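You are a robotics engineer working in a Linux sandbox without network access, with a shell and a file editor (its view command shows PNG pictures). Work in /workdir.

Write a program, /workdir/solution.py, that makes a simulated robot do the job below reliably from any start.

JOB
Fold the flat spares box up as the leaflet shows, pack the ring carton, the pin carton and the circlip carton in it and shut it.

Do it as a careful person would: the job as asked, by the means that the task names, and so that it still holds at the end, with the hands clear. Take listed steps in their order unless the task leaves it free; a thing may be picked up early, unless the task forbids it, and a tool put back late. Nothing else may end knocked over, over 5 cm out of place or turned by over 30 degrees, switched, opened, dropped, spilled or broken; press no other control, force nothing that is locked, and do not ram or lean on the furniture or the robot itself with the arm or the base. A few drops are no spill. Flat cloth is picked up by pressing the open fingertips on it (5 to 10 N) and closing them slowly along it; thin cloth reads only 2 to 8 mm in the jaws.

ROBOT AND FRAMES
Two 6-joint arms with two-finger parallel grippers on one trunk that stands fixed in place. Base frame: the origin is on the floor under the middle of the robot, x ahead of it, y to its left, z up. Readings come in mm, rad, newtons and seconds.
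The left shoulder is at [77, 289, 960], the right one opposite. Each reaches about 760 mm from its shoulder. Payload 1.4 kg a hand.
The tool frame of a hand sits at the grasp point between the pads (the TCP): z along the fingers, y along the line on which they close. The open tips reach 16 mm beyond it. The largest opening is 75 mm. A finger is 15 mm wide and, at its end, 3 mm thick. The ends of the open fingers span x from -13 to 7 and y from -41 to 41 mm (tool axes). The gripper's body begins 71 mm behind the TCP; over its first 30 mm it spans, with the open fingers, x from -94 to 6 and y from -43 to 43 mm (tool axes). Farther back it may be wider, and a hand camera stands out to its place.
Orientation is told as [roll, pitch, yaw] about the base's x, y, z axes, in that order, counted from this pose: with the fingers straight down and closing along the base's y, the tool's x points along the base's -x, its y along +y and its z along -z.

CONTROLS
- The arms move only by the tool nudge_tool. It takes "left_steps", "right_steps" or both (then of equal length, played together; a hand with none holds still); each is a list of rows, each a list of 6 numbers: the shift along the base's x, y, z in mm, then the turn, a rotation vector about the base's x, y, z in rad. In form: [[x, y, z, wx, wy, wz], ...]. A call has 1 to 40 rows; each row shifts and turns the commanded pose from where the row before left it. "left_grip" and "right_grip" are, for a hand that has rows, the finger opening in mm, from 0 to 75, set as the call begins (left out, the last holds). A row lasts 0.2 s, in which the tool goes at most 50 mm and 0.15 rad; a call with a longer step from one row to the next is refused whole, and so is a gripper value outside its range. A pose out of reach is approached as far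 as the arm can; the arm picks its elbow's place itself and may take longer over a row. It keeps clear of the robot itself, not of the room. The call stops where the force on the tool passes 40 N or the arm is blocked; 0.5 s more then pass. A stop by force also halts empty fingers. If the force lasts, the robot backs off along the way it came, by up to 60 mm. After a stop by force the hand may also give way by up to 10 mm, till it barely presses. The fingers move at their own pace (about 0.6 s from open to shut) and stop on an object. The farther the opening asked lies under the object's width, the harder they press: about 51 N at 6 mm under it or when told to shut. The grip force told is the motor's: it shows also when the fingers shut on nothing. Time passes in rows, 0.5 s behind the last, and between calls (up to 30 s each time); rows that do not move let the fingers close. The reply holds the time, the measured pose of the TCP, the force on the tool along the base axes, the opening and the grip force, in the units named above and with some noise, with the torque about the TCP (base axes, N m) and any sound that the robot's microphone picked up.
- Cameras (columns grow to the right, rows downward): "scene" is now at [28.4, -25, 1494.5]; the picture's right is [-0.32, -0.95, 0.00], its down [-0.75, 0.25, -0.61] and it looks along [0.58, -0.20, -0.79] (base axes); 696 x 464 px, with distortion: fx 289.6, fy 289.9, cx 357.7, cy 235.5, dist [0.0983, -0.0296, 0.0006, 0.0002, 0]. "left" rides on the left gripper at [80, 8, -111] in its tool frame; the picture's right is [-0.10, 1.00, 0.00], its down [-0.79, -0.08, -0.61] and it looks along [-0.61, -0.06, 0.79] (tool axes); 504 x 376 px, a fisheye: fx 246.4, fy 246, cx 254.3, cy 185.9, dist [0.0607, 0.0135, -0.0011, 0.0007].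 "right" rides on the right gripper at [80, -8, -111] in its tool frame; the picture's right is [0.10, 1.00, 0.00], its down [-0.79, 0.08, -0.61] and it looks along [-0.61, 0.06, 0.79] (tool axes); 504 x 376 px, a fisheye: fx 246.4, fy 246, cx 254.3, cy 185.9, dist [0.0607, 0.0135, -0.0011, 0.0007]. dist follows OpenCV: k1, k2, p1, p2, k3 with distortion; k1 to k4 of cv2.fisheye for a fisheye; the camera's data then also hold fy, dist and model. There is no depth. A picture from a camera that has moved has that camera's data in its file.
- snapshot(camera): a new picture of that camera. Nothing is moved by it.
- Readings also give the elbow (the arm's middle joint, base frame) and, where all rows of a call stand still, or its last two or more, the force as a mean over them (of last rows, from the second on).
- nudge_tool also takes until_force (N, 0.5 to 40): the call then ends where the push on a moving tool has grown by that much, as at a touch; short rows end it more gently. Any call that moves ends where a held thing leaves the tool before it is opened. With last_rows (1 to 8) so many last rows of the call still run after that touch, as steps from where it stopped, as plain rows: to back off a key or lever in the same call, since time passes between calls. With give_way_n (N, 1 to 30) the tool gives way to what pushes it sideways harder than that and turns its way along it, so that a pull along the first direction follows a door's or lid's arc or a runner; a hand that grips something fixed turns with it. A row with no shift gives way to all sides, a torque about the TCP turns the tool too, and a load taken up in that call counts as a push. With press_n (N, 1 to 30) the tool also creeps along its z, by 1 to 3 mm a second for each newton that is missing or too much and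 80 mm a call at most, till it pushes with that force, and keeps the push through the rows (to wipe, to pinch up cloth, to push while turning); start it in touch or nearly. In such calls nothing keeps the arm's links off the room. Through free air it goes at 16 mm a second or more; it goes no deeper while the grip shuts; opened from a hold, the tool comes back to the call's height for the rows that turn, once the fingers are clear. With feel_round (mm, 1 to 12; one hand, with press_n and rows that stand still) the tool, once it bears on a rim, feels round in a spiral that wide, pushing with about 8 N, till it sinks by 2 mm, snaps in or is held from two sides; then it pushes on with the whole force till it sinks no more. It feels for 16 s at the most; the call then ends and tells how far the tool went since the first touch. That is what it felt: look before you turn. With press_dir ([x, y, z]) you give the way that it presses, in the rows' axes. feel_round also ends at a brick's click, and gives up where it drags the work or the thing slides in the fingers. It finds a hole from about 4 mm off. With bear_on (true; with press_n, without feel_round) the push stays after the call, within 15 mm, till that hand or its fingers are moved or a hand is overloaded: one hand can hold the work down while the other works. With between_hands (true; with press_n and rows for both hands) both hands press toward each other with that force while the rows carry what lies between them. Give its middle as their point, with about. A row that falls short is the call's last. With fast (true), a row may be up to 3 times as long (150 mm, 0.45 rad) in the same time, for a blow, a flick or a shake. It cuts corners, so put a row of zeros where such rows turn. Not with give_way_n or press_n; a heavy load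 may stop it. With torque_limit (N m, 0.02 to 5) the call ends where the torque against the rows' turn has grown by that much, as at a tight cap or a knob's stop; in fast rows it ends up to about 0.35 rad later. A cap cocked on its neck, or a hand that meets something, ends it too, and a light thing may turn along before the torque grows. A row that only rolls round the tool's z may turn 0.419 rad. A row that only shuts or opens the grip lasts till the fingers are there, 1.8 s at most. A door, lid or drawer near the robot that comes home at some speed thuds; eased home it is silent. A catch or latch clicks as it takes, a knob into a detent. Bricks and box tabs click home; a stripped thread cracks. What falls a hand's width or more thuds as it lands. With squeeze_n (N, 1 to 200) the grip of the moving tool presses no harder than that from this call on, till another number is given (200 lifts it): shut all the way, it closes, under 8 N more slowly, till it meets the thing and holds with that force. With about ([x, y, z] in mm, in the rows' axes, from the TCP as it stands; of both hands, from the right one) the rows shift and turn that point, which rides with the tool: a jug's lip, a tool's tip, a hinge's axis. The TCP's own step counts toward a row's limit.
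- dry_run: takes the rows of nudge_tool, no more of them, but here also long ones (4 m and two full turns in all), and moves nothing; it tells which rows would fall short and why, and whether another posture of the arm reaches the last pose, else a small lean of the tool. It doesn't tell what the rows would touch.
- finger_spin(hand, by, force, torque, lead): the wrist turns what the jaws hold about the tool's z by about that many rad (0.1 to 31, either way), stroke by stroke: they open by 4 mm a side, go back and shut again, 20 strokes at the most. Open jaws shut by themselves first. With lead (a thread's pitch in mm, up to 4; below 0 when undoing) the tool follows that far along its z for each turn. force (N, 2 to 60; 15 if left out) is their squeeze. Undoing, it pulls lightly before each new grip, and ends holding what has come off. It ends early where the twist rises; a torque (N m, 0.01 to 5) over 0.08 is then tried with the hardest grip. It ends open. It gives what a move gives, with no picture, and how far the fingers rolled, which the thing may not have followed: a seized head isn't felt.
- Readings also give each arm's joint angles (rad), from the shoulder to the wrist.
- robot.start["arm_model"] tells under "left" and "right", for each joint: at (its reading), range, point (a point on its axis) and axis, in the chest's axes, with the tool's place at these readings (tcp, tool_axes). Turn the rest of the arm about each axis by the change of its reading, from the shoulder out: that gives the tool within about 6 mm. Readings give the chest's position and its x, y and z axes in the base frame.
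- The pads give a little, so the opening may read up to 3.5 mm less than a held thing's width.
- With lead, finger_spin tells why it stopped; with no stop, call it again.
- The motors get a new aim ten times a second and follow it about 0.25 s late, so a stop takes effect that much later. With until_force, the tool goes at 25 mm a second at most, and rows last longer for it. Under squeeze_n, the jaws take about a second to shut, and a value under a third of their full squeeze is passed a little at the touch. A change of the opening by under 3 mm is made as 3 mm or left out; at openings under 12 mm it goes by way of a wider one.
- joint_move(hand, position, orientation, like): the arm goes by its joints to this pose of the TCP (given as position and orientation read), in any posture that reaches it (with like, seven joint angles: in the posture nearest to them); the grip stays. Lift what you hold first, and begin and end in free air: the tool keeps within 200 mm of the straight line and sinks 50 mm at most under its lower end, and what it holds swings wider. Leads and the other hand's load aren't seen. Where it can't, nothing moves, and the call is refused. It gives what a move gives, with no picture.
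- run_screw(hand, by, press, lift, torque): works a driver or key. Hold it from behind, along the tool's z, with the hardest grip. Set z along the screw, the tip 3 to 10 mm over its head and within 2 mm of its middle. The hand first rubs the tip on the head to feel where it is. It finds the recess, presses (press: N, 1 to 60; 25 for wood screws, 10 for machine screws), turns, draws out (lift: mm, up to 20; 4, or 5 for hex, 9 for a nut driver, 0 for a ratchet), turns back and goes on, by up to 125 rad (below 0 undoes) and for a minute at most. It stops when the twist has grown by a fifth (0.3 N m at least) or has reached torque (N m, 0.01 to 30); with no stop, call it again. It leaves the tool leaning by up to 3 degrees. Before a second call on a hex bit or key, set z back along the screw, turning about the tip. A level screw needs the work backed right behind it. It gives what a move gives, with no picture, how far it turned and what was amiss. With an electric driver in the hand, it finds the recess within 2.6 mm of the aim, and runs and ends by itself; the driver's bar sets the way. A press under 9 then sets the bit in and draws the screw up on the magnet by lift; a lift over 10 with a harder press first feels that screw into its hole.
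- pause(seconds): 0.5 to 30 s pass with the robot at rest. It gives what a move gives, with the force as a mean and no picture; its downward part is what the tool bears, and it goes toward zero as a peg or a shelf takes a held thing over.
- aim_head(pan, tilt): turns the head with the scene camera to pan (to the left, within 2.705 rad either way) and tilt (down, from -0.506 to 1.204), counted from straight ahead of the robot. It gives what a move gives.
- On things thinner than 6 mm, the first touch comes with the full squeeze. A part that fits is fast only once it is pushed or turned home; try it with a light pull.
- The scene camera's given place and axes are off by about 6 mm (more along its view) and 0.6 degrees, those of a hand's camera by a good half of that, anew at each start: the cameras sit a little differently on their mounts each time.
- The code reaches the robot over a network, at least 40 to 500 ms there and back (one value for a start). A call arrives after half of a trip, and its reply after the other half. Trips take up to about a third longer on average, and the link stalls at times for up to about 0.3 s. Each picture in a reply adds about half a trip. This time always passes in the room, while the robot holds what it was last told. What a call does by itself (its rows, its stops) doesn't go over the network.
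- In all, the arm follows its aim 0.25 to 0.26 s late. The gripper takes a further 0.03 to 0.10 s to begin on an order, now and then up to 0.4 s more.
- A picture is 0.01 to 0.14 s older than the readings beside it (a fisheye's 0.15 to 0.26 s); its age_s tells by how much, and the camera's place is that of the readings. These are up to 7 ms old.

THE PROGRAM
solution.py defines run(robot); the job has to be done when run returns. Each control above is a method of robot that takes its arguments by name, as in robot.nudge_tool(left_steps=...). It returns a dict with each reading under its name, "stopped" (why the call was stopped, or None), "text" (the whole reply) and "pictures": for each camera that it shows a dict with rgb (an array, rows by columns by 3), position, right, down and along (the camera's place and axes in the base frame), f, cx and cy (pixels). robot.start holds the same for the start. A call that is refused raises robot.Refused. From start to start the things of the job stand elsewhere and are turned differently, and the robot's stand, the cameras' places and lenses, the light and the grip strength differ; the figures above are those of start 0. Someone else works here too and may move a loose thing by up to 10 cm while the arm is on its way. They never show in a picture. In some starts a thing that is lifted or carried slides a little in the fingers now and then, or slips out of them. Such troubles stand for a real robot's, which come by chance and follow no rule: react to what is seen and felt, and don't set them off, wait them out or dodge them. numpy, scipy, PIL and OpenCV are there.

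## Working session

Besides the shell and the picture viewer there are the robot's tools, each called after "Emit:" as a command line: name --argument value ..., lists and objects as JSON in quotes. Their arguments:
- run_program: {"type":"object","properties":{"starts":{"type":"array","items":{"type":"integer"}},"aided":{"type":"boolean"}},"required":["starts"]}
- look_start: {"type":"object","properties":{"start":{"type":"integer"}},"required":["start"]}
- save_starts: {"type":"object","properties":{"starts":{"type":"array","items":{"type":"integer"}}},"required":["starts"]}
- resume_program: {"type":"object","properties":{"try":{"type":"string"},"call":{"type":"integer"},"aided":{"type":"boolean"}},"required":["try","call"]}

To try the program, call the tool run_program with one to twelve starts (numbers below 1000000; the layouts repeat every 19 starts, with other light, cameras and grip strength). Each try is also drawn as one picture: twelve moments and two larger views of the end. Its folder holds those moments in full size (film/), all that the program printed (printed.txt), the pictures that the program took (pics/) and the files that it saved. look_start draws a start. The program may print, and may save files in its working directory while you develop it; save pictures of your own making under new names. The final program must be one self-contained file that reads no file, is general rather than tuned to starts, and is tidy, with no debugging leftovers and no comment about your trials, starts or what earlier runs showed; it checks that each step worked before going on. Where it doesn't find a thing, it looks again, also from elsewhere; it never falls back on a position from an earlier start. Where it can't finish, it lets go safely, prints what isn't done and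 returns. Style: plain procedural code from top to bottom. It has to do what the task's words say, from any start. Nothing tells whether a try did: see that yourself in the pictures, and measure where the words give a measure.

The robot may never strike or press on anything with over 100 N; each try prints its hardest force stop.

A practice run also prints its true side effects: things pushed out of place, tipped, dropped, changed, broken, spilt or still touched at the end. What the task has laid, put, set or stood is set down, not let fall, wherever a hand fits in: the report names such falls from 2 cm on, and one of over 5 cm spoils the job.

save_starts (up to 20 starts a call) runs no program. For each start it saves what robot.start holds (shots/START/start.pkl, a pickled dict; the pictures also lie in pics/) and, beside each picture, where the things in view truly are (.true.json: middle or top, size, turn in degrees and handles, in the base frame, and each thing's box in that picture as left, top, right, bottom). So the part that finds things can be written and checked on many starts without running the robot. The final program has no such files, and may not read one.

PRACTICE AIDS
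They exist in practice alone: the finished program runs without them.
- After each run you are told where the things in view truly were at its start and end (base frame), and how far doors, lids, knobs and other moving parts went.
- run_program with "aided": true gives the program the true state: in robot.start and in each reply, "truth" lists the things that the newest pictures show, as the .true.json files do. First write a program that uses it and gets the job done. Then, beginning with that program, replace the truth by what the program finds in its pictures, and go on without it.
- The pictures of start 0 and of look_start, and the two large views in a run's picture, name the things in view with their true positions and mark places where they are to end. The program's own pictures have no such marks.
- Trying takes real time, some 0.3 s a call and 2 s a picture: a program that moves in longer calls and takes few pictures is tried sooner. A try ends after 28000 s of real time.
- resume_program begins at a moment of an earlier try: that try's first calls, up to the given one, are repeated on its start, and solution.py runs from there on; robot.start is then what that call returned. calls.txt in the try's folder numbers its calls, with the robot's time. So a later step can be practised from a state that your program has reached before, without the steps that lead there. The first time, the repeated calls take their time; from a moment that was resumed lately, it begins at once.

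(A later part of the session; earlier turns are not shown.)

```bash
cd /workdir && cat src/m_pack.py src/n_shut.py src/z_dev.py
```

```text
# ---------------------------------------------------------------- packing

CARTON_SQUEEZE, CARRY_HEIGHT = 7.0, 70.0
CLEAR_MIDDLE, CLEAR_HALF = np.array([0.0, 4.0]), np.array([83.0, 53.0])  # the floor that wings and flap leave free


def grip_positions(rots, middles, base):
    """Tool positions at which the fingers' ends lie round cartons at middles that stand at the height base."""
    claws = turned(rots, claw_points(0))
    lowest = claws[..., 2].min(-1)
    low = (claws[..., 2] < lowest[..., None] + 9)[..., None]
    positions = middles - (claws * low).sum(-2) / low.sum(-2)
    positions[..., 2] = base + 3.5 - lowest
    return positions


def free_slots(job, size):
    """Places (u, v, turn) on the box's floor for a carton, and their costs, which are least at the box's ends."""
    slots = grid_points(np.arange(-72, 73, 8), [-20, -8, 4, 16, 28], np.arange(4) * np.pi / 2)
    half = np.abs(spin(2, slots[:, 2]) @ size)[:, :2] / 2
    spare = CLEAR_HALF - np.abs(slots[:, :2] - CLEAR_MIDDLE) - half
    costs = 0.03 * spare[:, 0] + 0.1 * (half[:, 0] - half.min()) + 0.01 * np.abs(slots[:, 1] - CLEAR_MIDDLE[1])
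    for name, (middle, axes) in job.packed.items():
        gaps = np.abs(slots[:, :2] - middle[:2]) - half - (np.abs(axes) @ CARTON_SIZE[name])[:2] / 2
        costs += crowding(gaps.max(1), 5, 16)
    keep = (spare.min(1) > 4) & (costs < 5)
    return slots[keep], costs[keep]


def rate_reaches(job, hand, positions, rots, opening):
    """Costs of going down to these poses from the height at which cartons are carried."""
    paths = positions[:, None] + np.outer([1, 0.4, 0], CARRY_HEIGHT * EZ)
    rated = path_costs(job, hand, paths, np.repeat(rots[:, None], 3, 1), opening, [present_panels(job)] * 3, np.zeros(3))
    balls = local(box_pose(job.x), rated.balls[:, -1])
    for name, pose in job.packed.items():
        gaps = block_gaps(pose, CARTON_SIZE[name] / 2, balls) - RADII
        rated.costs += crowding(gaps.min(1, initial=99), 2, 8)
    costs = np.full(len(positions), np.inf)
    costs[rated.keep] = rated.costs
    return costs


def plan_pack(job, move):
    size, (middle, axes) = CARTON_SIZE[move.name], job.cartons[move.name]
    slots, slot_costs = free_slots(job, size)
    leans = np.arange(-28, 43, 7) * DEG
    slot, drop_lean = np.divmod(np.arange(len(slots) * len(leans)), len(leans))
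    best = NO_PLAN
    for hand in HANDS if len(slots) else ():
        for quarter in range(4):
            width = size[1 - quarter % 2]
            picks = hand_rotation(np.full(len(leans), heading_of(axes[:, 0]) + quarter * np.pi / 2), leans)
            pick_costs = rate_reaches(job, hand, grip_positions(picks, middle, table_height(job)), picks,
                                      min(width + 24, WIDE))
            if pick_costs.min() >= best.total:
                continue
            drops = hand_rotation(job.x[5] + slots[slot, 2] + quarter * np.pi / 2, leans[drop_lean])
            spots = in_box(job, slots[slot] * [1, 1, 0])
            drop_costs = rate_reaches(job, hand, grip_positions(drops, spots, job.x[2] + HALF_CARD), drops, width + 9)
            costs = ((pick_costs + leans ** 2)[:, None] + drop_costs + slot_costs[slot]
                     + ((leans[:, None] - leans[drop_lean]) / (12 * DEG)) ** 2)
            i, k = np.unravel_index(costs.argmin(), costs.shape)
            if costs[i, k] < best.total:
                best = SimpleNamespace(hand=hand, total=costs[i, k], width=width, rot=picks[i], lean=leans[i],
                                       quarter=quarter, slot=slots[slot[k]], drop_lean=leans[drop_lean[k]])
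    return best


def pick_carton(job, name, plan):
    """Takes a carton up. Returns False if it lies elsewhere than the plan thought."""
    hand, (middle, axes) = plan.hand, job.cartons[name]
    position = grip_positions(plan.rot, middle, table_height(job))
    travel(job, hand, (position + CARRY_HEIGHT * EZ, plan.rot), min(plan.width + 24, WIDE))
    wait(job, 0.5)
    if not find_carton(job, take_view(job, hand), name, middle, 130):
        del job.cartons[name]
        return False
    order = 4 if name == "ring" else 2
    twist = wrap(order * heading_of(axes.T @ job.cartons[name][1][:, 0])) / order
    if np.linalg.norm(job.cartons[name][0] - middle) > 22 or abs(twist) > 14 * DEG:
        return False
    middle, axes, rot = job.cartons[name][0], spin(2, twist) @ axes, spin(2, twist) @ plan.rot
    position = grip_positions(rot, middle, table_height(job))
    slide(job, hand, (position + 24 * EZ, rot), 14)
    settle(job, hand, (position + 24 * EZ, rot))
    slide(job, hand, (position, rot), 7)
    del job.cartons[name]
    shut_jaws(job, hand, CARTON_SQUEEZE)
    check_load(job, plan)
    job.arms[hand].load = local(tool_pose(job, hand), place((middle, axes), CARTON_POINTS * CARTON_SIZE[name]))
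    slide(job, hand, (position + CARRY_HEIGHT * EZ, rot), 14)
    check_load(job, plan)
    return True


def check_load(job, plan):
    if not plan.width - 6 < job.arms[plan.hand].opening < plan.width + 4:
        raise Failed("a carton is not in the jaws")


def drop_pose(job, plan):
    """The point of the tool and its load that will touch the floor first, where it is to be, and the tool's rotation."""
    rot = hand_rotation(job.x[5] + plan.slot[2] + plan.quarter * np.pi / 2, plan.drop_lean)
    load = job.arms[plan.hand].load
    lowest = min((load @ rot[2]).min(), rot[2] @ lowest_point(rot))
    tip = load.mean(0) + (lowest - load.mean(0) @ rot[2]) * rot[2]
    return in_box(job, [*plan.slot[:2], HALF_CARD]), rot, tip


def pack_carton(job, move, plan):
    hand = plan.hand
    if job.arms[hand].holds is not None:
        stand_off(job, hand)
    park(job, OTHER[hand])
    if not pick_carton(job, move.name, plan):
        return
    point, rot, tip = drop_pose(job, plan)
    travel(job, hand, at_tip(point + CARRY_HEIGHT * EZ, rot, tip))
    check_load(job, plan)
    glance(job, hand)
    point, rot, tip = drop_pose(job, plan)
    settle(job, hand, at_tip(point + 58 * EZ, rot, tip), tip)
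    slide(job, hand, at_tip(point + 18 * EZ, rot, tip), 12, tip=tip)
    check_load(job, plan)
    touch_down(job, hand, point, rot, tip)
    through(job, hand, [tip_place(job, hand, tip) + 0.5 * EZ] * 2, rot, tip)
    open_jaws(job, hand, job.arms[hand].opening + 10)
    slide(job, hand, at_tip(point + (CARRY_HEIGHT + 10) * EZ, rot, tip), 12, tip=tip)
    loosen(job, 1.5)
    find_carton(job, look(job, hand), move.name, point, 60)


def lies_inside(job, name):
    corners = local(box_pose(job.x), place(job.cartons[name], CARTON_POINTS * CARTON_SIZE[name]))
    return (np.abs(corners[:, :2] - CLEAR_MIDDLE) < CLEAR_HALF + 5).all()


def pack_cartons(job):
    for name in CARTON_SIZE:
        move = SimpleNamespace(planner=plan_pack, player=pack_carton, liked=FLAT_STANDS + WING_STANDS, fair=4.0,
                               panel="lid", name=name)
        for attempt in range(9):
            if name not in job.cartons:
                let_go(job)
                if search_cartons(job, [name]):
                    raise Failed(f"the {name} carton was not found")
            if lies_inside(job, name):
                box, (middle, axes) = box_pose(job.x), job.cartons[name]
                job.packed[name] = local(box, middle), box[1].T @ axes
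                break
            try_move(job, move, attempt // 2)
        else:
            raise Failed(f"the {name} carton is not in the box")


# ---------------------------------------------------------------- shutting the lid

TUCK_LID = 64 * DEG  # the lid's angle at which the flap is pushed over the front wall


def lid_track(job, u, bases, count, every=1):
    """Tool poses (candidate, stage) in which the open hand's front finger brings the lid up and over till it is ajar."""
    back, lid = fold(job, "back") / DEG, fold(job, "lid") / DEG
    # Rows: back wall, lid and the hand's pitch in degrees, the finger's depth past the lid's edge, and its push.
    rows = np.array([(back, lid, -45, 22, 0.8), (88, max(24, lid), -36, 55, 1.5), (90, max(52, lid + 3), -34, 64, 1.5)])
    table = between(rows, np.interp(np.linspace(*rows[[0, 2], :2].sum(1), count), rows[:, :2].sum(1), range(3)))
    stages = [folded(job, dict(back=row[0] * DEG, lid=row[1] * DEG)) for row in table]
    box = box_pose(job.x)[1]
    turns = table[:, 2:3] * DEG * box[:, 0]
    rots = turn(turns) @ bases[:, None]
    points = claw_points(WIDE, [-np.sign(bases[0, :, 1] @ box[:, 1])])[::every]
    lids = [poses[INDEX["lid"]] for poses in stages]
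    positions = [touch_positions(rots[:, k], points, place(lid, [u, 252.6, 0]), lid[1][:, 1], lid[1][:, 2], table[k, 3])[0]
                 for k, lid in enumerate(lids)]
    normals = np.array([lid[1][:, 2] for lid in lids])
    return SimpleNamespace(stages=stages, points=np.stack(positions, 1), rots=rots, turns=turns, normals=normals,
                           forces=table[:, 4:] * normals, steering=0.08)


def lid_stop(job, position, rot, angle):
    """The tool's position, in line with position, at which its rear finger stands just behind the back wall
    and its front finger holds the lid down to angle."""
    box = box_pose(job.x)
    claws = turned(box[1].T @ rot, claw_points(WIDE))
    front = claws[:, 1] < np.median(claws[:, 1])
    v = WALL_V + 5 - claws[~front, 1].min()
    out = np.array([0, np.cos(angle), np.sin(angle)])
    height = (HALF_CARD - ((claws[front] + [0, v - WALL_V, -WALL_H]) @ out).min()) / out[2]
    return place(box, [local(box, position)[0], v, height])


def tuck_track(job, u):
    """The track on which a fingertip pushes the flap upright."""
    back, lid, flap = (fold(job, name) for name in ("back", "lid", "flap"))
    stages = [folded(job, dict(flap=angle)) for angle in np.linspace(flap, 1.5 * np.pi - back - lid, 12)]
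    inward = box_pose(job.x)[1][:, 1]
    points = np.array([place(poses[INDEX["flap"]], [u, 292, -HALF_CARD]) for poses in stages]) - 8 * EZ
    return SimpleNamespace(points=np.vstack([points, points[-1] + 6 * inward]), normals=np.tile(inward, (13, 1)),
                           forces=np.outer([*np.linspace(1, 3.5, 12), 4], inward), steering=0.08)


def tuck_choices(job, hand):
    inward = box_pose(job.x)[1][:, 1]
    rots = tool_choices(heading_of(inward), [15], np.arange(-36, 37, 12), [90, 270])
    tips = TIP + 2.5 * np.sign(rots[:, :, 1] @ inward)[:, None] * EY
    us = np.repeat([-20, 0, 20], len(rots))
    rots, tips = np.tile(rots, (3, 1, 1)), np.tile(tips, (3, 1))
    points = in_box(job, us[:, None, None] * EX + [[0, -100, 76], [0, -56, 62]])
    stages = [folded(job, dict(back=np.pi / 2, lid=TUCK_LID, flap=flap * DEG)) for flap in (57, 115)]
    rated = path_costs(job, hand, points - np.einsum("nij,nj->ni", rots, tips)[:, None], np.repeat(rots[:, None], 2, 1),
                       0, stages, 4 * inward, ("flap", "lid", *FRONT_PANELS), FINGER_SIDE != 0)
    rated.rots, rated.tips, rated.us = rots[rated.keep], tips[rated.keep], us[rated.keep]
    rated.costs += 1 + rated.rots[:, 2, 2] + 0.005 * np.abs(rated.us)
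    return rated


def plan_shut(job, move):
    tucks, options = {hand: tuck_choices(job, hand) for hand in HANDS}, []
    touched = ["lid", "flap", "back", "back ear-", "back ear+"]
    for u, twist in grid_points([-30, 0, 30], [90, 270], [0])[:, :2]:
        bases = tool_choices(box_heading(job, -EY), [0], np.arange(-30, 31, 10), [twist])
        track = lid_track(job, u, bases, 7, 3)
        start = track.points[:, :1] - 35 * track.rots[:, :1, :, 2] - 8 * track.normals[0]
        stops = [[lid_stop(job, position, rot, angle) for angle in (TUCK_LID, np.pi / 2)]
                 for position, rot in zip(track.points[:, -1], track.rots[:, -1])]
        positions, rots = np.concatenate([start, track.points, stops], 1), track.rots[:, [0, *range(7), 6, 6]]
        forces = np.vstack([np.zeros(3), track.forces, -2 * EZ, -6 * EZ])
        for hand in HANDS:
            rated = path_costs(job, hand, positions, rots, WIDE, track.stages[:1] + track.stages, forces, touched,
                               FINGER_SIDE != 0)
            rated.costs += 3 * (1 + bases[rated.keep, 2, 2]) + 0.003 * abs(u)
            tuck = tucks[OTHER[hand]]
            for i in best_few(rated, 6) if len(tuck.keep) else ():
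                costs = (tuck.costs + crowding(arms_gap(tuck.balls, rated.balls[i, -2:]).min(1), 16, 40)
                         + crowding(arms_gap(tuck.aimed, rated.aimed[i, -2:]).min(1), 14, 30))
                k = costs.argmin()
                pusher = SimpleNamespace(hand=OTHER[hand], rot=tuck.rots[k], tip=tuck.tips[k], at=tuck.us[k])
                options.append(SimpleNamespace(hand=hand, cost=rated.costs[i] + costs[k], balls=rated.balls[i, :-2],
                                               aimed=rated.aimed[i, :-2], rot=bases[rated.keep[i]], tip=np.zeros(3), at=u,
                                               points=track.points[0], forces=track.forces, pusher=pusher))
    return pair_up(job, options, "rim", track.stages)


def bring_lid_over(job, plan):
    hand = plan.hand
    track = lid_track(job, plan.at, plan.rot[None], 20)
    rot = track.rots[0, 0]
    travel(job, hand, (track.points[0, 0] - 35 * rot[:, 2] - 8 * track.normals[0], rot), WIDE)
    glance(job, hand)
    track = lid_track(job, plan.at, plan.rot[None], 20)
    track.points = track.points[0]
    slide(job, hand, (track.points[0] - 6 * track.normals[0], track.rots[0, 0]), 8)
    expect(job, "back", 70 * DEG, 15 * DEG)
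    expect(job, "lid", 40 * DEG, 15 * DEG)
    if push_along(job, plan, track, 30, 1, 25)[0] < 17:
        raise Failed("the lid did not come over")
    plan.rot = track.rots[0, -1]
    expect(job, "back", 88 * DEG, 2 * DEG)
    expect(job, "lid", 52 * DEG, 5 * DEG)


def lower_lid(job, plan, angle, force):
    here = tool_pose(job, plan.hand)[0]
    goal = lid_stop(job, here, plan.rot, angle)
    if here[2] > goal[2] + 1:
        down = np.tile(-EZ, (4, 1))
        points = np.linspace([*goal[:2], here[2]], goal, 4)
        push_along(job, plan, SimpleNamespace(points=points, normals=down, forces=force * down, steering=0.05), 12, 4, 15)
    expect(job, "lid", angle, 4 * DEG)


def draw_back(job, hand, offsets):
    """Takes a hand off the box through offsets in the box frame."""
    position, rot = tool_pose(job, hand)
    job.arms[hand].holds = None
    through(job, hand, position + np.array(offsets) @ box_pose(job.x)[1].T, rot, np.zeros(3), free=True)


def tuck_flap(job, plan):
    """While one hand holds the lid ajar, the other pushes the flap upright and keeps it so till it is in the box."""
    pusher, holder = plan.pusher, job.arms[plan.hand]
    draw_back(job, pusher.hand, [(0, 0, 0), (0, -2, 3), (0, -14, 8), (0, -28, 16), (0, -40, 24)])
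    travel(job, pusher.hand, at_tip(in_box(job, [pusher.at, -100, 76]), pusher.rot, pusher.tip))
    lower_lid(job, plan, TUCK_LID, 1.6)
    glance(job, pusher.hand)
    track = tuck_track(job, pusher.at)
    slide(job, pusher.hand, at_tip(track.points[0] - 5 * track.normals[0], pusher.rot, pusher.tip), 8, tip=pusher.tip)
    holder.holds, holder.hold_aim = np.zeros(3), holder.aim.copy()
    pusher.force = push_along(job, pusher, track, 9, 1.5, 12)[1]
    holder.holds = None
    reach = box_tip(job, pusher)[1]
    if reach < -60:
        raise Failed("the flap did not go over the front wall")
    for angle, back in ((70, 2.5), (75, 4.25), (80, 5.5)):
        lean_on(job, pusher, [pusher.at, reach - back, 56], [0, 3.5, 0], 2)
        lower_lid(job, plan, angle * DEG, 4)
    draw_back(job, pusher.hand, [(0, -1, 0), (0, -5, 3), (0, -14, 10), (0, -25, 25)])


def shut_lid(job, move, plan):
    take_hold(job, plan)
    bring_lid_over(job, plan)
    tuck_flap(job, plan)
    lower_lid(job, plan, 92 * DEG, 5)
    wait(job, 3)
    draw_back(job, plan.hand, [(0, min(up, 10), up) for up in (1, 3, 5, 8, 11, 14, 18, 22, 35, 50)])
    for name, angle in (("back", 88), ("lid", 93), ("flap", 86)):
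        expect(job, name, angle * DEG, 20 * DEG)
    glance(job, plan.pusher.hand)


def shut_box(job):
    move = SimpleNamespace(planner=plan_shut, player=shut_lid, liked=FLAT_STANDS + WING_STANDS, fair=3.5, panel="flap")
    for attempt in range(4):
        try_move(job, move, attempt)
        if fold(job, "back") + fold(job, "lid") > 172 * DEG:
            return
    raise Failed("the lid does not stay shut")


# ---------------------------------------------------------------- the job

STEPS = [("finding the flat box", survey),
         ("standing the side walls up", raise_sides),
         ("folding the ears in", fold_ears),
         ("raising the front wall", raise_front),
         ("rolling the inner wall over till its tabs click", lock_front),
         ("squaring the back ears", square_back_ears),
         ("raising the back wall", raise_back),
         ("folding the lid's wings and flap", fold_wings),
         ("packing the cartons", pack_cartons),
         ("shutting the lid", shut_box)]


def run(robot):
    job = new_job(robot)
    for k, (_, step) in enumerate(STEPS):
        try:
            step(job)
        except (Failed, robot.Refused) as trouble:
            print(f"Stopped, as {trouble}. Not done: {'; '.join(what for what, _ in STEPS[k:])}.")
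            break
    else:
        print("The box is folded, packed and shut.")
    try:
        let_go(job)
    except (Failed, robot.Refused) as trouble:
        print(f"The hands are not both clear, as {trouble}.")
# ---------------------------------------------------------------- DEV HARNESS
import pickle, copy, base64, time, traceback
np.set_printoptions(precision=1, suppress=True, linewidth=200)
DEV = SimpleNamespace(calls=0, log=[], truth={}, views=[], moved=True, step='')


_out = open('out.txt', 'w')
_print = print


def print(*a, **k):
    _print(*a, file=_out, flush=True)


class Proxy:
    def __init__(self, robot):
        self._r = robot
        self.start = robot.start
        self.Refused = robot.Refused

    def __getattr__(self, name):
        f = getattr(self._r, name)

        def call(**kw):
            DEV.calls += 1
            r = f(**kw)
            if name == 'snapshot' and DEV.moved:
                DEV.truth = {}
            DEV.moved = name != 'snapshot'
            for t in r.get('truth', []) or []:
                DEV.truth[t['name'].replace('flat spares box ', '')] = t
            DEV.log.append((DEV.calls, name, kw, {k: v for k, v in r.items() if k != 'pictures'}))
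            if name != 'snapshot':
                extra = [l for l in r['text'].split('\n') if not l.startswith(('clock', 'left_', 'right_', 'chest', 'head pan', 'left joints', 'right joints', 'stops so far'))]
                if extra:
                    print('   [%d]' % DEV.calls, ' | '.join(extra)[:260])
            return r
        return call


TRUE_NAMES = ['left side', 'left front ear', 'left back ear', 'right side', 'right front ear', 'right back ear', 'front wall', 'wall top', 'inner wall', 'back wall', 'lid', 'lid flap', 'left lid wing', 'right lid wing']
SHORT = ['s-', 'fe-', 'be-', 's+', 'fe+', 'be+', 'fr', 'rim', 'in', 'bk', 'lid', 'flp', 'w-', 'w+']


def frozen(job):
    return {k: copy.deepcopy(v) for k, v in vars(job).items() if k not in ('robot', 'reply')}


_new_view = new_view


def new_view(job, name, picture):
    ok, buf = cv2.imencode('.png', picture['rgb'])
    DEV.views.append((DEV.calls, name, {k: v for k, v in picture.items() if k != 'rgb'}, buf, frozen(job), dict(DEV.truth)))
    return _new_view(job, name, picture)


def ckpt(job, label, step=None, quiet=False):
    pickle.dump((DEV.calls, frozen(job), step or label), open('ckpt_%s.pkl' % label, 'wb'))
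    if not quiet: print('--- %s at call %d, clock %.0f' % (label, DEV.calls, job.reply.get('clock', 0)))


def dev_job(robot):
    robot = Proxy(robot)
    if RESUME is None:
        return new_job(robot), None
    label, blob = RESUME
    DEV.calls, state, step = pickle.loads(base64.b64decode(blob))
    label = label or step
    return SimpleNamespace(robot=robot, reply=robot.start, **state), label


def run(robot):
    job, label = dev_job(robot)
    try:
        for name, step in DEV_STEPS:
            if label is not None and name != label:
                continue
            label = None
            ckpt(job, name)
            DEV.step = name
            step(job)
        ckpt(job, 'end')
        let_go(job)
    except Exception:
        print(''.join(l for l in traceback.format_exc(limit=-4).splitlines(True) if l.startswith('  File') or not l.startswith(' ')))
        ckpt(job, 'fail')
    finally:
        pickle.dump((DEV.log, DEV.views), open('log.pkl', 'wb'))
```

```bash
cd /workdir && cat dev/common.py dev/trace.py build.py p dev/ed.py; ls runs 2>/dev/null | tail; ls; nproc
```

```text
def tipbox(job,h,T=TIP): return local(box_pose(job.x),tip_place(job,h,T))
def tr(name): return DEV.truth.get(TRUE_NAMES[SHORT.index(name)],{}).get('now',np.nan)
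def tb():
    b=DEV.truth.get('flat spares box'); return b['centre']+[b['yaw'],b['tilt']] if b else [0]*5
def cheat(job):
    for n,k in zip(TRUE_NAMES,PANELS[1:]):
        t=DEV.truth.get(n,{}).get('now')
        if t is not None: expect(job,k.name,t*DEG,1*DEG)
def trs(job=None):
    s=''
    for i,k in enumerate(SHORT):
        t=tr(k); e=job.x[FOLDS][i]/DEG if job else t
        if abs(t-DEV.shown.get(k,0))>2.5 or abs(t-e)>6: s+=' %s %.0f'%(k,t)+('/%.0f'%e if abs(t-e)>2.5 else '')+('MISS' if abs(t-e)>12 else ''); DEV.shown[k]=t
    return s+(' TILT %.0f'%tb()[4] if tb()[4]>1 else '')
DEV.shown={}; DEV.cheat=True; DEV.extra=True; DEV.verbose=False
def snap(job,*names):
    for n in names: take_picture(job,n)
def note(job,hand,tag=''):
    b=tb(); print('%4d %s %s box %.0f %.0f y%.0f (%+.0f %+.0f %+.0f)'%(DEV.calls,hand[0],tag,b[0],b[1],b[3],job.x[0]-b[0],job.x[1]-b[1],wrap(job.x[5]-b[3]*DEG)/DEG)+trs(job))
_glance=glance; _look_again=look_again; _read=read_creases; _fit_share=fit_share
def fit_share(views):
    DEV.share=' '.join('%d/%d'%(v.fit.shown,v.fit.sought) for v in views); return _fit_share(views)
def glance(job,hand):
    try: _glance(job,hand)
    finally: note(job,hand,DEV.share)
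def look_again(job):
    try: _look_again(job)
    finally: note(job,'A',DEV.share)
_find_plan=find_plan
def find_plan(job,move):
    t=time.process_time(); name=move.planner.__name__[5:]+' '+getattr(move,'panel',getattr(move,'name',''))
    try: p=_find_plan(job,move)
    finally: t=time.process_time()-t
    B=box_pose(job.x)[1]
    print('%4d >> %s: %s %.1f/%.1f at %s z %s hold %s %s var %.1f %.0fs'%(DEV.calls,name,p.hand[0],getattr(p,'cost',0),p.total,np.round(getattr(p,'at',getattr(p,'slot',0))),(B.T@p.rot[:,2]*100).round(),getattr(p,'spot',[0,0])[:2],(B.T@getattr(p,'hold_rot',B)[:,2]*100).round(),job.variety,t))
    return p
_slide_box=slide_box
def slide_box(job,piece):
    print('%4d >> slide %s at %s from %s to %s'%(DEV.calls,piece.hand[0],piece.spot,(piece.route[0]/[1,1,DEG]).round(),(piece.route[-1]/[1,1,DEG]).round())); _slide_box(job,piece)
_try_move=try_move
def try_move(job,move,attempt):
    ckpt(job,'%d'%DEV.calls,DEV.step,True); _try_move(job,move,attempt)
def _failed(self,*a):
    Exception.__init__(self,*a); print('%4d !! %s'%(DEV.calls,a[0]),trs())
Failed.__init__=_failed
_lean_on=lean_on
def lean_on(job,plan,point,force,rows=5):
    _lean_on(job,plan,point,force,rows)
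    if DEV.verbose: print('       lean',np.array(point,float),force,'at',box_tip(job,plan),trs())
_push_along=push_along
def push_along(job,plan,track,*a):
    r=_push_along(job,plan,track,*a); print('       pushed %.0f%% %.1f N'%(100*r[0]/(len(track.points)-1),np.linalg.norm(r[1])),trs()); return r
DEV_STEPS=[(f.__name__,f) for _,f in STEPS]
"""trace.py RUN FIRST LAST HAND: the lowest points of both fingers in the box frame after each call"""
exec(open('/workdir/dev/offline.py').read())
log,V=views_of(sys.argv[1]); a,b,hand=int(sys.argv[2]),int(sys.argv[3]),sys.argv[4]
def state_at(c):
    later=[v for v in V if v.call>c]; return later[0].job if later else V[-1].job
for c,name,kw,r in log:
    if not a<=c<=b or name=='snapshot': continue
    job=state_at(c); B=box_pose(job.x); q=solve_joints(hand,*told_tool(r,hand))[0]
    p,R=true_chain(job,hand,q,0.)[:2]; w=r[hand+'_grip_width']; s=''
    for side in (1,-1):
        pts=local(B,place((p,R),claw_points(w,[side]))); s+=' %s'%pts[pts[:,2].argmin()]
        if w<5: break
    t={SHORT[TRUE_NAMES.index(x['name'][16:])]:round(x['now']) for x in r.get('truth',[]) or [] if x['name'][16:] in TRUE_NAMES and abs(x.get('now',0))>1.5}
    t={k:v for k,v in t.items() if len(sys.argv)<6 or k in sys.argv[5].split(',')}
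    print(c,len(kw.get(hand+'_steps',[])),s,'w%.0f'%w,'F',(B[1].T@r[hand+'_wrist_force']).round(),t,'z0 %.1f'%job.x[2],(r['stopped'] or '')[:20])
#!/usr/bin/env python3
"""build.py EXPERIMENT [RUN LABEL]: joins src/*.py and a dev script into solution.py"""
import sys,glob,base64,pickle
parts=[f for f in sorted(glob.glob('/workdir/src/[a-y]_*.py'))]
s=''.join(open(f).read() for f in parts)
if sys.argv[1]!='final':
    res='None'
    if len(sys.argv)>2:
        d=sorted(glob.glob('/workdir/runs/'+(sys.argv[2] if '_' in sys.argv[2] else '%03d_*'%int(sys.argv[2]))))[0]
        b=open(f'{d}/ckpt_{sys.argv[3]}.pkl','rb').read()
        res=repr((sys.argv[4] if len(sys.argv)>4 else '',base64.b64encode(b).decode())); print('resume',d.split('/')[-1],'call',pickle.loads(b)[0])
    s+='\n\nRESUME = '+res+'\n'+open('/workdir/src/z_dev.py').read()+open('/workdir/dev/common.py').read()+'\n\n'+open(f'/workdir/dev/{sys.argv[1]}.py').read()
open('/workdir/solution.py','w').write(s.rstrip()+'\n')
compile(s,'solution.py','exec')
import os,builtins,dis,types
os.makedirs('/tmp/chk',exist_ok=True); os.chdir('/tmp/chk'); g={'__name__':'x'}; code=compile(s,'solution.py','exec'); exec(code,g)
def names(c):
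    for i in dis.get_instructions(c):
        if i.opname=='LOAD_GLOBAL' and i.argval not in g and not hasattr(builtins,i.argval): print('UNDEFINED',i.argval,'in',c.co_name)
    for k in c.co_consts:
        if isinstance(k,types.CodeType): names(k)
names(code)
#!/bin/bash
n=${1:-$(ls /workdir/runs | tail -1 | cut -c1-3)}
for d in /workdir/runs/${n}*; do echo "== $(basename $d)"; grep -v '^$' $d/out.txt | grep -E "${3:-.}" | cut -c1-${2:-230}; done
def sub(path, old, new):
    s=open('/workdir/'+path).read()
    assert old in s, (path, old)
    open('/workdir/'+path,'w').write(s.replace(old,new,1))
def rep(path, a, b, new):
    s=open('/workdir/'+path).read(); i=s.index(a); j=s.index(b,i+1) if b else len(s)
    open('/workdir/'+path,'w').write(s[:i]+new+s[j:])
072_start5
072_start7
072_start8
073_start4
074_start0
074_start14
074_start3
074_start5
074_start7
074_start8
build.py
dev
p
pics
runs
shots
solution.py
src
start0
2
```

```bash
cd /workdir && cat dev/offline.py && ./p 074_start7 200 | head -60
```

```text
"""loads the built solution without running it; make(start) gives a job at the true layout"""
import sys,pickle,json,glob,os
os.chdir('/tmp'); src=open('/workdir/solution.py').read(); exec(compile(src,'solution.py','exec')); print=_print
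def make(s):
    st=pickle.load(open(f'/workdir/shots/{s}/start.pkl','rb')); job=new_job(SimpleNamespace(start=st))
    T={}
    for f in glob.glob(f'/workdir/shots/{s}/**/*.true.json',recursive=True):
        for t in json.load(open(f))['things']: T[t['name']]=t
    b=T['flat spares box']; job.x[[0,1,5]]=*b['centre'][:2],b['yaw']*DEG
    view=_new_view(job,'scene',st['pictures']['scene']); find_leaflet(job,view)
    job.table=(np.array([-500.,-1000]),10.,np.ones((200,200),np.float32))
    job.cartons={k[:-7]:(np.array(t['centre']),spin(2,t['yaw']*DEG)) for k,t in T.items() if 'carton' in k}
    for h in HANDS: job.arms[h].q=solve_joints(h,*park_pose(h))[0]
    return job
def load(run,label):
    d=glob.glob(f'/workdir/runs/{run}*')[0]; n,state,_=pickle.load(open(f'{d}/ckpt_{label}.pkl','rb'))
    return SimpleNamespace(robot=None,reply={},**state)
def views_of(run):
    d=glob.glob(f'/workdir/runs/{run}*')[0]; log,views=pickle.load(open(d+'/log.pkl','rb')); out=[]
    for c,name,pic,buf,state,truth in views:
        out.append(SimpleNamespace(call=c,name=name,pic=dict(pic,rgb=cv2.imdecode(buf,1)),job=SimpleNamespace(robot=None,reply={},**state),truth=truth))
    return log,out
== 074_start7
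--- survey at call 0, clock 0
--- raise_sides at call 32, clock 68
  32 >> lift side-: r 1.0/1.8 at [-145.    0.] z [  8.  59. -80.] hold [32. 20.] [ -2. -51. -86.] var 0.0 1s
  36 r 119/121 box 509 208 y13 (+9 -0 -0)
   [40] stopped in row 4 (right hand): the arm was blocked (hand on something outside); the commanded pose is now the measured one
  40 !! the right hand was stopped at the box 
  48 A 267/271 box 509 208 y13 (+8 -0 -0)
  48 >> lift side-: r 0.9/2.3 at [-145.  -45.] z [  9.  45. -89.] hold [  0. -20.] [ -2. -51. -86.] var 0.7 1s
  52 r 104/112 box 509 208 y13 (+9 -1 -0)
   [56] stopped in row 4 (right hand): the arm was blocked (hand on something outside); the commanded pose is now the measured one
  56 !! the right hand was stopped at the box 
  64 A 267/271 box 510 208 y13 (+7 -1 -0)
  64 >> lift side-: r 2.0/3.0 at [-145.    0.] z [  8.  59. -80.] hold [32. 20.] [ -2. -51. -86.] var 1.4 1s
  68 r 123/124 box 510 208 y13 (+8 -1 -0)
   [72] stopped in row 4 (right hand): the arm was blocked (hand on something outside); the commanded pose is now the measured one
  72 !! the right hand was stopped at the box 
  80 A 268/271 box 510 208 y13 (+7 -1 -0)
  80 >> lift side-: r 1.4/3.0 at [-145.  -45.] z [  9.  45. -89.] hold [  0. -40.] [ -2. -51. -86.] var 2.1 1s
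  84 r 90/95 box 510 208 y13 (+7 -1 -0)
   [88] stopped in row 4 (right hand): the arm was blocked (hand on something outside); the commanded pose is now the measured one
  88 !! the right hand was stopped at the box 
  96 A 270/271 box 510 207 y13 (+7 -0 -0)
  96 >> lift side-: r 1.7/3.5 at [-145.  -45.] z [ 17.  43. -89.] hold [32.  0.] [  8. -30. -95.] var 2.8 1s
 100 r 104/107 box 510 207 y13 (+8 -0 +0)
       pushed 100% 9.4 N 
 109 r 133/140 84/85 60/65 box 510 207 y13 (+6 +1 -0)
 109 !! a side wall does not stand up 
Traceback (most recent call last):
  File "solution.py", line 2896, in run
  File "solution.py", line 2090, in raise_sides
<run_path>.Failed: a side wall does not stand up
--- fail at call 109, clock 251
```

```bash
cd /workdir && ./p 074_start8 200 | head -130
```

```text
== 074_start8
--- survey at call 0, clock 0
--- raise_sides at call 36, clock 66
  36 >> lift side+: r 0.6/1.5 at [145.   0.] z [-10.  31. -95.] hold [-32.  20.] [  5. -51. -86.] var 0.0 1s
  40 r 94/94 box 317 106 y-22 (-3 -0 +0)
       pushed 100% 8.2 N 
  51 r 127/129 135/138 129/130 box 318 106 y-22 (-3 -1 +0)
  51 >> lift side+: r 0.8/1.7 at [145.   0.] z [ -9.  45. -89.] hold [-32.  20.] [0. 0. 0.] var 0.7 1s
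  53 r 125/126 box 318 106 y-22 (-3 -1 +0)
       pushed 97% 8.9 N  s+ 35
  65 r 100/115 127/133 126/130 box 317 106 y-22 (-2 -1 +0) s+ 16
  65 >> lift side+: r 0.6/1.7 at [145. -45.] z [-10.  31. -95.] hold [-32.  20.] [0. 0. 0.] var 0.7 1s
  69 r 81/113 125/128 128/130 box 317 105 y-22 (-2 -1 +0)
       pushed 99% 3.4 N  s+ 84
  80 r 122/133 124/126 125/128 box 317 105 y-22 (-2 -1 +0) s+ 46/42
  80 >> stroke side+: r 0.2/1.0 at [145.   0.] z [  0.  24. -97.] hold [-32.  20.] [0. 0. 0.] var 0.7 1s
  82 r 93/95 box 317 105 y-22 (-3 -1 -0)
       pushed 97% 5.1 N  s+ 138 fe+ -6 be+ -6
  95 r 98/111 136/136 135/138 box 317 105 y-22 (-2 -1 +0) s+ 81/78 fe+ -1 be+ -1
  95 >> slide l at [101.5  30.   24. ] from [315. 104. -22.] to [410.  45.   7.]
  99 l 101/116 box 317 105 y-22 (-2 -0 +0)
 107 l 116/121 box 411 44 y7 (-2 -1 -0)
 107 >> lift side-: l 1.1/2.1 at [-145.   45.] z [  8. -59. -80.] hold [ 0. 20.] [-14.  49. -86.] var 0.0 4s
 112 l 97/112 box 411 44 y7 (-5 -1 -1)
       pushed 100% 8.0 N 
 122 l 101/111 109/109 69/79 box 411 44 y7 (-3 -1 -0)
 122 >> lift side-: l 0.9/2.6 at [-145.   45.] z [ 15. -29. -95.] hold [ 0. 20.] [0. 0. 0.] var 0.7 1s
 124 l 112/117 box 411 44 y7 (-2 +0 -0)
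       pushed 100% 8.4 N 
 133 l 123/135 107/110 60/78 box 411 44 y7 (-3 +0 -0)
 133 >> lift side-: l 1.2/2.8 at [-145.  -45.] z [  8. -59. -80.] hold [ 32. -40.] [  1.  60. -80.] var 1.4 1s
 138 l 75/75 box 411 44 y7 (-2 -0 -1)
       pushed 100% 9.3 N 
 149 l 78/79 113/115 95/105 box 411 44 y7 (-3 -0 -0)
 149 >> lift side-: r 1.2/2.3 at [-145.    0.] z [ 15.  31. -94.] hold [32. 20.] [ -5. -60. -80.] var 2.1 1s
 155 r 97/100 box 410 43 y7 (-2 +1 -0)
       pushed 100% 10.2 N  s- 10
 168 r 107/112 78/83 76/93 box 410 43 y7 (-3 +0 -0)
 168 >> lift side-: r 1.4/2.3 at [-145.  -45.] z [ 19.  56. -80.] hold [ 32. -20.] [ -2. -31. -95.] var 2.1 1s
 174 r 118/125 box 410 43 y7 (-3 +1 +0)
       pushed 100% 3.8 N 
 184 r 132/135 53/61 67/71 box 410 43 y7 (-3 +0 -0)
 184 >> lift side-: r 1.0/2.4 at [-145.  -45.] z [  4.  32. -95.] hold [32. 20.] [-19. -48. -86.] var 2.8 1s
 189 r 85/89 box 410 43 y7 (-2 -0 +0)
       pushed 100% 3.6 N  s- 80
 202 r 94/96 56/75 65/66 box 410 43 y7 (-3 -0 -0) s- 44
 202 >> stroke side-: r 0.8/1.8 at [-145.    0.] z [-18.  67. -72.] hold [ 0. 20.] [ -5. -60. -80.] var 2.8 2s
 207 r 94/98 box 410 43 y7 (-3 +0 +0)
       pushed 95% 4.8 N  s- 137 fe- -4 be- -4
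 220 r 82/84 91/96 60/64 box 410 43 y7 (-3 -0 -0) s- 81/77 fe- -1 be- -1
--- fold_ears at call 220, clock 405
 220 >> stroke front ear-: r 1.3/1.4 at [-141. -114.] z [ 49.  49. -72.] hold [ 0. 20.] [0. 0. 0.] var 0.0 1s
 222 r 103/117 box 410 43 y7 (-3 -1 +0)
       pushed 99% 0.5 N  s- 85 fe- 128
 233 r 92/108 75/77 134/137 box 410 43 y7 (-3 -1 -0) s- 81 fe- 74/78
 233 >> stroke front ear+: r 2.3/2.7 at [ 141. -114.] z [  4.  51. -86.] hold [ 0. 20.] [0. 0. 0.] var 0.0 1s
 235 r 62/63 box 410 43 y7 (-3 -1 -0)
       pushed 99% 0.5 N  s+ 77 fe+ 129
 246 r 64/74 81/83 174/179 box 410 42 y7 (-3 -1 -0) s+ 77/70 fe+ 74/77
 246 >> stroke back ear-: l 1.9/2.4 at [-141.  114.] z [ 41. -32. -86.] hold [  0. -20.] [  1.  31. -95.] var 0.0 1s
 252 l 79/91 box 409 43 y7 (-1 -1 -0) s+ 77/70
       pushed 99% 0.6 N  s- 87 be- 127
 263 l 71/93 83/87 69/73 box 409 43 y7 (-2 -2 -0) s- 81 be- 73 s+ 77/70
 263 >> slide l at [-100.5  -30.    24. ] from [407.  41.   7.] to [380.  45.  15.]
 267 l 82/85 box 409 43 y7 (-3 -3 +0) s+ 77/71
 275 l 84/88 box 379 47 y15 (-1 -4 -0)
 275 >> stroke back ear+: l 1.9/2.4 at [141. 114.] z [ -4. -69. -72.] hold [-32. -20.] [ 17.  11. -98.] var 0.0 4s
 282 l 67/91 132/136 117/126 box 379 47 y15 (-2 -2 +0)
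       pushed 100% 0.5 N  s+ 70 be+ 138
 295 l 36/89 134/137 81/88 box 379 47 y15 (-2 -1 +0) be+ 81/77
 295 >> stroke side+: l 0.0/0.5 at [145.   0.] z [   0.   -0. -100.] hold [-32. -20.] [ 17.  11. -98.] var 0.0 1s
 300 l 89/92 box 379 47 y15 (-2 -1 +0)
       pushed 100% 1.5 N  s+ 92
 307 l 45/92 64/73 52/58 box 379 47 y15 (-3 -1 -0) s+ 82/85
--- raise_front at call 307, clock 591
 307 >> lift inner: r 0.5/1.1 at [   0. -171.] z [  0.  10. -99.] hold [ 0. 20.] [  4. -45. -89.] var 0.0 1s
 313 r 80/82 box 379 47 y15 (-2 -1 -0)
       pushed 80% 6.6 N 
 325 r 83/100 54/79 100/115 box 379 46 y15 (-3 +0 -0)
 325 >> lift inner: r 0.9/1.0 at [   0. -171.] z [ 16.  15. -98.] hold [ 0. 20.] [0. 0. 0.] var 0.0 1s
 327 r 50/63 box 379 46 y15 (-2 -0 -0)
       pushed 65% 3.5 N 
 337 r 59/68 77/82 110/117 box 379 46 y15 (-2 -0 +0)
 337 >> lift inner: r 0.8/1.6 at [   0. -171.] z [ 16.  10. -98.] hold [ 0. 20.] [  3. -45. -89.] var 0.7 1s
 342 r 56/57 box 378 47 y15 (-1 -1 -0)
       pushed 99% 7.2 N  fr 25 rim 12 in 11
 357 r 59/63 73/79 98/105 box 378 47 y15 (-2 -1 -0) fr 7 rim -0 in -0
 357 >> lift inner: r 1.3/2.2 at [ -15. -171.] z [ 31.  15. -94.] hold [ 0. 20.] [ -8. -30. -95.] var 1.4 1s
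 362 r 88/89 box 378 47 y15 (-2 -1 -0)
       pushed 98% 2.1 N  s- 77 fe- 78 s+ 77 fe+ 78 fr 54 rim 8 in 7
 376 r 70/80 62/69 64/76 box 378 47 y15 (-3 -1 -0) fe- 74 fe+ 74 fr 27 rim 1 in 1
--- lock_front at call 376, clock 708
 376 >> roll inner: r 0.0/1.8 at 0 z [   0.   -0. -100.] hold [-32.  40.] [ -7. -67. -74.] var 0.0 1s
 383 r 58/87 25/49 111/126 box 378 46 y15 (-3 -1 -0)
       pushed 97% 9.2 N  fe- 127 s+ 74 fe+ 128 fr 98 rim 53 in 14
 413 r 66/67 box 378 45 y15 (-3 +0 +0) s- 89 fe- 90 s+ 89 fe+ 90 fr 90 rim 77 in 102
   [416] heard: click, click
 420 r 65/65 box 378 45 y15 (-3 -0 +0) rim 80 in 98/101
--- square_back_ears at call 420, clock 785
 420 >> stroke back ear-: l 0.1/2.3 at [-141.  110.] z [ 13. -31. -94.] hold [ 64. -20.] [-10.  50. -86.] var 0.0 1s
 426 l 76/78 box 377 46 y15 (-2 -3 -0)
       pushed 98% 0.6 N  be- 153
 435 l 83/84 114/116 84/86 box 377 46 y15 (-2 -0 -0) be- 90
 435 >> slide l at [-50. -68.  24.] from [375.  46.  15.] to [410.  45.   8.]
 439 l 134/138 box 377 46 y15 (-2 -0 +0)
 447 l 132/139 box 412 41 y8 (-2 +0 +0)
 447 >> stroke back ear+: l 0.1/2.1 at [141. 110.] z [ 11. -22. -97.] hold [-64. -20.] [ 21.  20. -96.] var 0.0 4s
 452 l 81/105 box 412 41 y8 (-2 -1 +0)
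       pushed 100% 0.5 N  be+ 153
 462 l 76/93 143/145 124/124 box 412 41 y8 (-2 -1 +0) be+ 90
--- raise_back at call 462, clock 884
 462 >> lift flap: l 0.5/0.8 at [-40. 292.] z [  0. -10. -99.] hold [-64. -20.] [0. 0. 0.] var 0.0 1s
 464 l 127/141 box 412 41 y8 (-2 +1 +0)
       pushed 99% 6.6 N  bk 7 lid 44 flp 3
 476 l 138/163 129/135 128/131 box 412 41 y8 (-3 +0 +0) bk -0 lid 14
 476 >> grip lid: l 0.4/1.8 at [-40 234] z [ 26. -59. -76.] hold [-32.  20.] [-28.  39. -88.] var 0.0 1s
 481 l 156/199 box 412 41 y8 (-2 +1 +0)
 492 l 83/111 87/90 117/133 box 412 41 y8 (-4 +0 +0) bk 44 lid 11 flp -1
--- fold_wings at call 492, clock 943
 492 >> slide r at [-50. -68.  24.] from [408.  41.   8.] to [410.   0.  22.]
 496 r 93/99 box 412 41 y8 (-4 +0 +0)
 504 r 90/93 box 416 -2 y22 (-3 -0 +0)
 504 >> grip wing-: l 0.7/1.1 at [-122  220] z [ -0. -55. -83.] hold [-50. -68.] [   0.    0. -100.] var 0.0 1s
 506 r 89/93 box 416 -2 y22 (-4 -1 +0)
 513 l 72/98 49/56 152/169 box 416 -3 y23 (-3 +1 -1)
 525 l 145/166 48/56 103/121 box 416 -3 y23 (-3 +2 -0) lid 14 flp -8 w- 89
 525 >> grip wing+: l 0.3/0.3 at [122 220] z [-17. -56. -81.] hold [-50. -68.] [0. 0. 0.] var 0.0 0s
 529 l 40/75 53/56 168/182 box 416 -3 y23 (-2 +2 -0)
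   [538] left hand out of reach, approached as far as the arm can: row 1 (row 1: the arm can't take that pose from this posture; short by 0.0 mm and 0.052 rad)
 542 l 138/165 45/51 159/171 box 417 -4 y22 (-2 +2 +0) flp -8/-15 w+ 89
```

```bash
cd /workdir && ./build.py all >/dev/null; for r in "41 49 right" "54 62 right" "113 120 left" "125 131 left" "139 147 left" "156 165 right" "175 182 right"; do echo "-- $r"; python3 dev/trace.py 074_start8 $r s-,s+; done
```

```text
-- 41 49 right
41 6  [74.9 -0.4  6.9] [151.9  -0.7  -1.2] w75 F [ 0. -1.  6.] {} z0 742.0 
42 2  [74.8 -0.3  6.7] [151.8  -0.4  -1.4] w75 F [2. 3. 8.] {} z0 742.0 
43 10  [64.1 -0.1  9.3] [141.1   0.2   0.1] w75 F [11.  7. -2.] {} z0 742.0 
44 4  [63.7 -0.2 18. ] [140.7   0.1   8.8] w75 F [ 8.  1. -5.] {'s+': 9} z0 742.0 
45 4  [62.7 -0.2 22.5] [139.6   0.1  13.3] w75 F [12.  5. -6.] {'s+': 14} z0 742.0 
46 4  [ 2.7 -8.5 35.5] [77.6 -5.7 15.7] w75 F [ 3. 11. -2.] {} z0 742.0 
47 0  [  1.  -12.2  36.3] [75.6 -9.9 15.6] w75 F [ 3.  8. -2.] {} z0 742.0 
48 7  [78.3  2.7 55.9] [155.3   3.1  46.6] w75 F [-1. -0. -3.] {} z0 742.0 
-- 54 62 right
54 6  [74.4 -0.8  6.3] [151.4  -0.8  -1.8] w75 F [ 1. -1.  6.] {} z0 741.0 
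55 2  [74.5 -0.6  6.1] [151.5  -0.4  -1.9] w75 F [-3. -6.  6.] {} z0 741.0 
56 10  [63.2 -0.2  8.3] [140.1   0.7  -0.8] w75 F [ 9.  2. -1.] {} z0 741.0 
57 4  [62.1 -0.4 16.8] [139.1   0.3   7.8] w75 F [ 9. -1. -5.] {'s+': 10} z0 741.0 
58 4  [60.6 -0.9 22.2] [137.5   0.1  13. ] w75 F [13.  6. -5.] {'s+': 16} z0 741.0 
59 4  [58.7 -1.7 27.2] [135.7  -0.4  18.2] w75 F [13.  5. -3.] {'s+': 23} z0 741.0 
60 4  [54.2 -2.1 35.4] [131.1  -0.5  26.4] w75 F [12.  4. -1.] {'s+': 35} z0 741.0 
61 0  [53.3 -2.2 36.7] [130.3  -0.6  27.7] w75 F [11.  3. -0.] {'s+': 37} z0 741.0 
62 6  [80.5 -1.5 51. ] [157.6  -1.7  43.1] w75 F [-2. -1. -3.] {'s+': 16} z0 741.0 
-- 113 120 left
113 6  [-77.7  47.8   6.2] [-154.8   46.9   -1.5] w75 F [-1.  1. 10.] {'s+': 81} z0 742.1 
114 2  [-78.9  47.9   5.4] [-155.9   46.1   -2. ] w75 F [-2. 10. 17.] {'s+': 81} z0 742.1 
115 10  [-65.9  51.5   7.2] [-142.9   49.4   -1.4] w75 F [-12.   6.   6.] {'s+': 81} z0 742.1 
116 4  [-64.2  50.7  17. ] [-141.2   49.2    8. ] w75 F [-8. -2. -7.] {'s-': 10, 's+': 81} z0 742.1 
117 4  [-7.7 38.9 64. ] [-81.1  33.   39.8] w75 F [-0. -0. -1.] {'s+': 81} z0 742.1 
118 0  [-7.3 39.1 64.3] [-80.6  33.1  40. ] w75 F [-0. -1. -3.] {'s+': 81} z0 742.1 
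119 7  [-74.4  47.9  55.1] [-151.2   46.    44.7] w75 F [-0.  1. -3.] {'s+': 81} z0 742.1 
-- 125 131 left
125 6  [-77.4  66.3   7.5] [-153.4   53.3   -0.6] w75 F [-1. -2.  9.] {'s+': 81} z0 742.7 
126 2  [-78.7  65.8   7.1] [-154.5   52.7   -0.9] w75 F [-0.  3. 13.] {'s+': 81} z0 742.7 
127 10  [-67.7  65.7   9.7] [-143.6   52.8    1.1] w75 F [-12.   5.   4.] {'s+': 81} z0 742.7 
128 4  [-15.5  53.3  50.4] [-87.6  35.6  27.9] w75 F [-0. -3. -4.] {'s+': 81} z0 742.7 
129 0  [-14.8  53.5  51.7] [-86.7  35.9  28.8] w75 F [ 0. -1. -3.] {'s+': 81} z0 742.7 
130 6  [-78.3  66.1  57.1] [-154.    52.2   47.5] w75 F [ 1.  1. -2.] {'s+': 81} z0 742.7 
-- 139 147 left
139 6  [-76.7 -45.    6.1] [-153.8  -44.8   -1.8] w75 F [-1.  0.  6.] {'s+': 81} z0 742.8 
140 2  [-75.8 -43.3   4.6] [-153.   -44.8   -2.4] w75 F [-0.  2. 11.] {'s+': 81} z0 742.8 
141 10  [-65.3 -41.3   6.6] [-142.3  -42.7   -2.1] w75 F [-13.   5.   4.] {'s+': 81} z0 742.8 
142 4  [-63.7 -42.   15.5] [-140.7  -43.2    6.4] w75 F [-11.  -0.  -7.] {'s-': 8, 's+': 81} z0 742.8 
143 4  [-62.8 -41.8  20.1] [-139.7  -43.    11.2] w75 F [-11.  -1.  -8.] {'s-': 14, 's+': 81} z0 742.8 
144 4  [ -3.9 -44.4  63.2] [-77.6 -52.3  40.7] w75 F [-0.  0. -3.] {'s+': 81} z0 742.8 
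145 0  [ -2.5 -44.1  63.7] [-76.1 -52.   40.7] w75 F [ 1. -0. -2.] {'s+': 81} z0 742.8 
146 7  [-76.  -44.1  52.2] [-153.   -45.7   43.1] w75 F [-0.  2. -4.] {'s+': 81} z0 742.8 
-- 156 165 right
156 6  [-153.8   -2.2   -0.6] [-77.3  -2.3  11.2] w75 F [-1. -0.  6.] {'s+': 81} z0 742.3 
157 2  [-155.    -1.2   -0.9] [-78.6  -1.4  10.9] w75 F [ 0. -1.  9.] {'s+': 81} z0 742.3 
158 10  [-143.1   -5.     0.5] [-66.6  -5.9  13.2] w75 F [-15.  -6.   2.] {'s+': 81} z0 742.3 
159 4  [-141.6   -5.2   10.4] [-65.2  -5.9  23.5] w75 F [-10.   3.  -6.] {'s-': 11, 's+': 81} z0 742.3 
160 4  [-140.9   -5.4   14.4] [-64.6  -6.2  27.4] w75 F [-10.   2.  -7.] {'s-': 16, 's+': 81} z0 742.3 
161 4  [-139.3   -5.6   18.4] [-62.9  -6.6  31.4] w75 F [-11.   0.  -6.] {'s-': 21, 's+': 81} z0 742.3 
162 4  [-136.4   -5.8   24.4] [-60.   -6.8  37.4] w75 F [-11.  -0.  -5.] {'s-': 29, 's+': 81} z0 742.3 
163 4  [-68.9   4.5  52.5] [ 2.6 -0.7 81.9] w75 F [-2. -2. -3.] {'s+': 81, 's-': 10} z0 742.3 
164 0  [-68.3   4.9  53.4] [ 3.1 -0.3 82.8] w75 F [-1. -1. -3.] {'s+': 81, 's-': 10} z0 742.3 
165 7  [-151.    -6.7   48.2] [-74.8  -7.4  62.1] w75 F [ 1. -1. -4.] {'s-': 10, 's+': 81} z0 742.3 
-- 175 182 right
175 6  [-155.1  -48.1   -0.5] [-79.2 -61.6   7. ] w75 F [-1. -1.  6.] {'s-': 10, 's+': 81} z0 742.0 
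176 2  [-156.4  -47.1   -1. ] [-80.7 -61.    6.2] w75 F [-1. -5. 11.] {'s-': 10, 's+': 81} z0 742.0 
177 10  [-146.5  -48.3    1.7] [-70.6 -62.1   9.4] w75 F [-8. -2.  3.] {'s-': 10, 's+': 81} z0 742.0 
178 4  [-141.3  -48.4   16.5] [-65.5 -62.   25.4] w75 F [-7.  0. -7.] {'s-': 27, 's+': 81} z0 742.0 
179 4  [-110.4  -43.7   40.9] [-35.8 -58.7  54.8] w75 F [-0. -1. -3.] {'s+': 81, 's-': 10} z0 742.0 
180 0  [-106.4  -42.3   43.2] [-32.  -57.4  58.3] w75 F [-1. -0. -4.] {'s+': 81, 's-': 10} z0 742.0 
181 6  [-141.9  -47.7   61.1] [-66.3 -62.   69.8] w75 F [ 0. -1. -3.] {'s+': 81, 's-': 10} z0 742.0 
```

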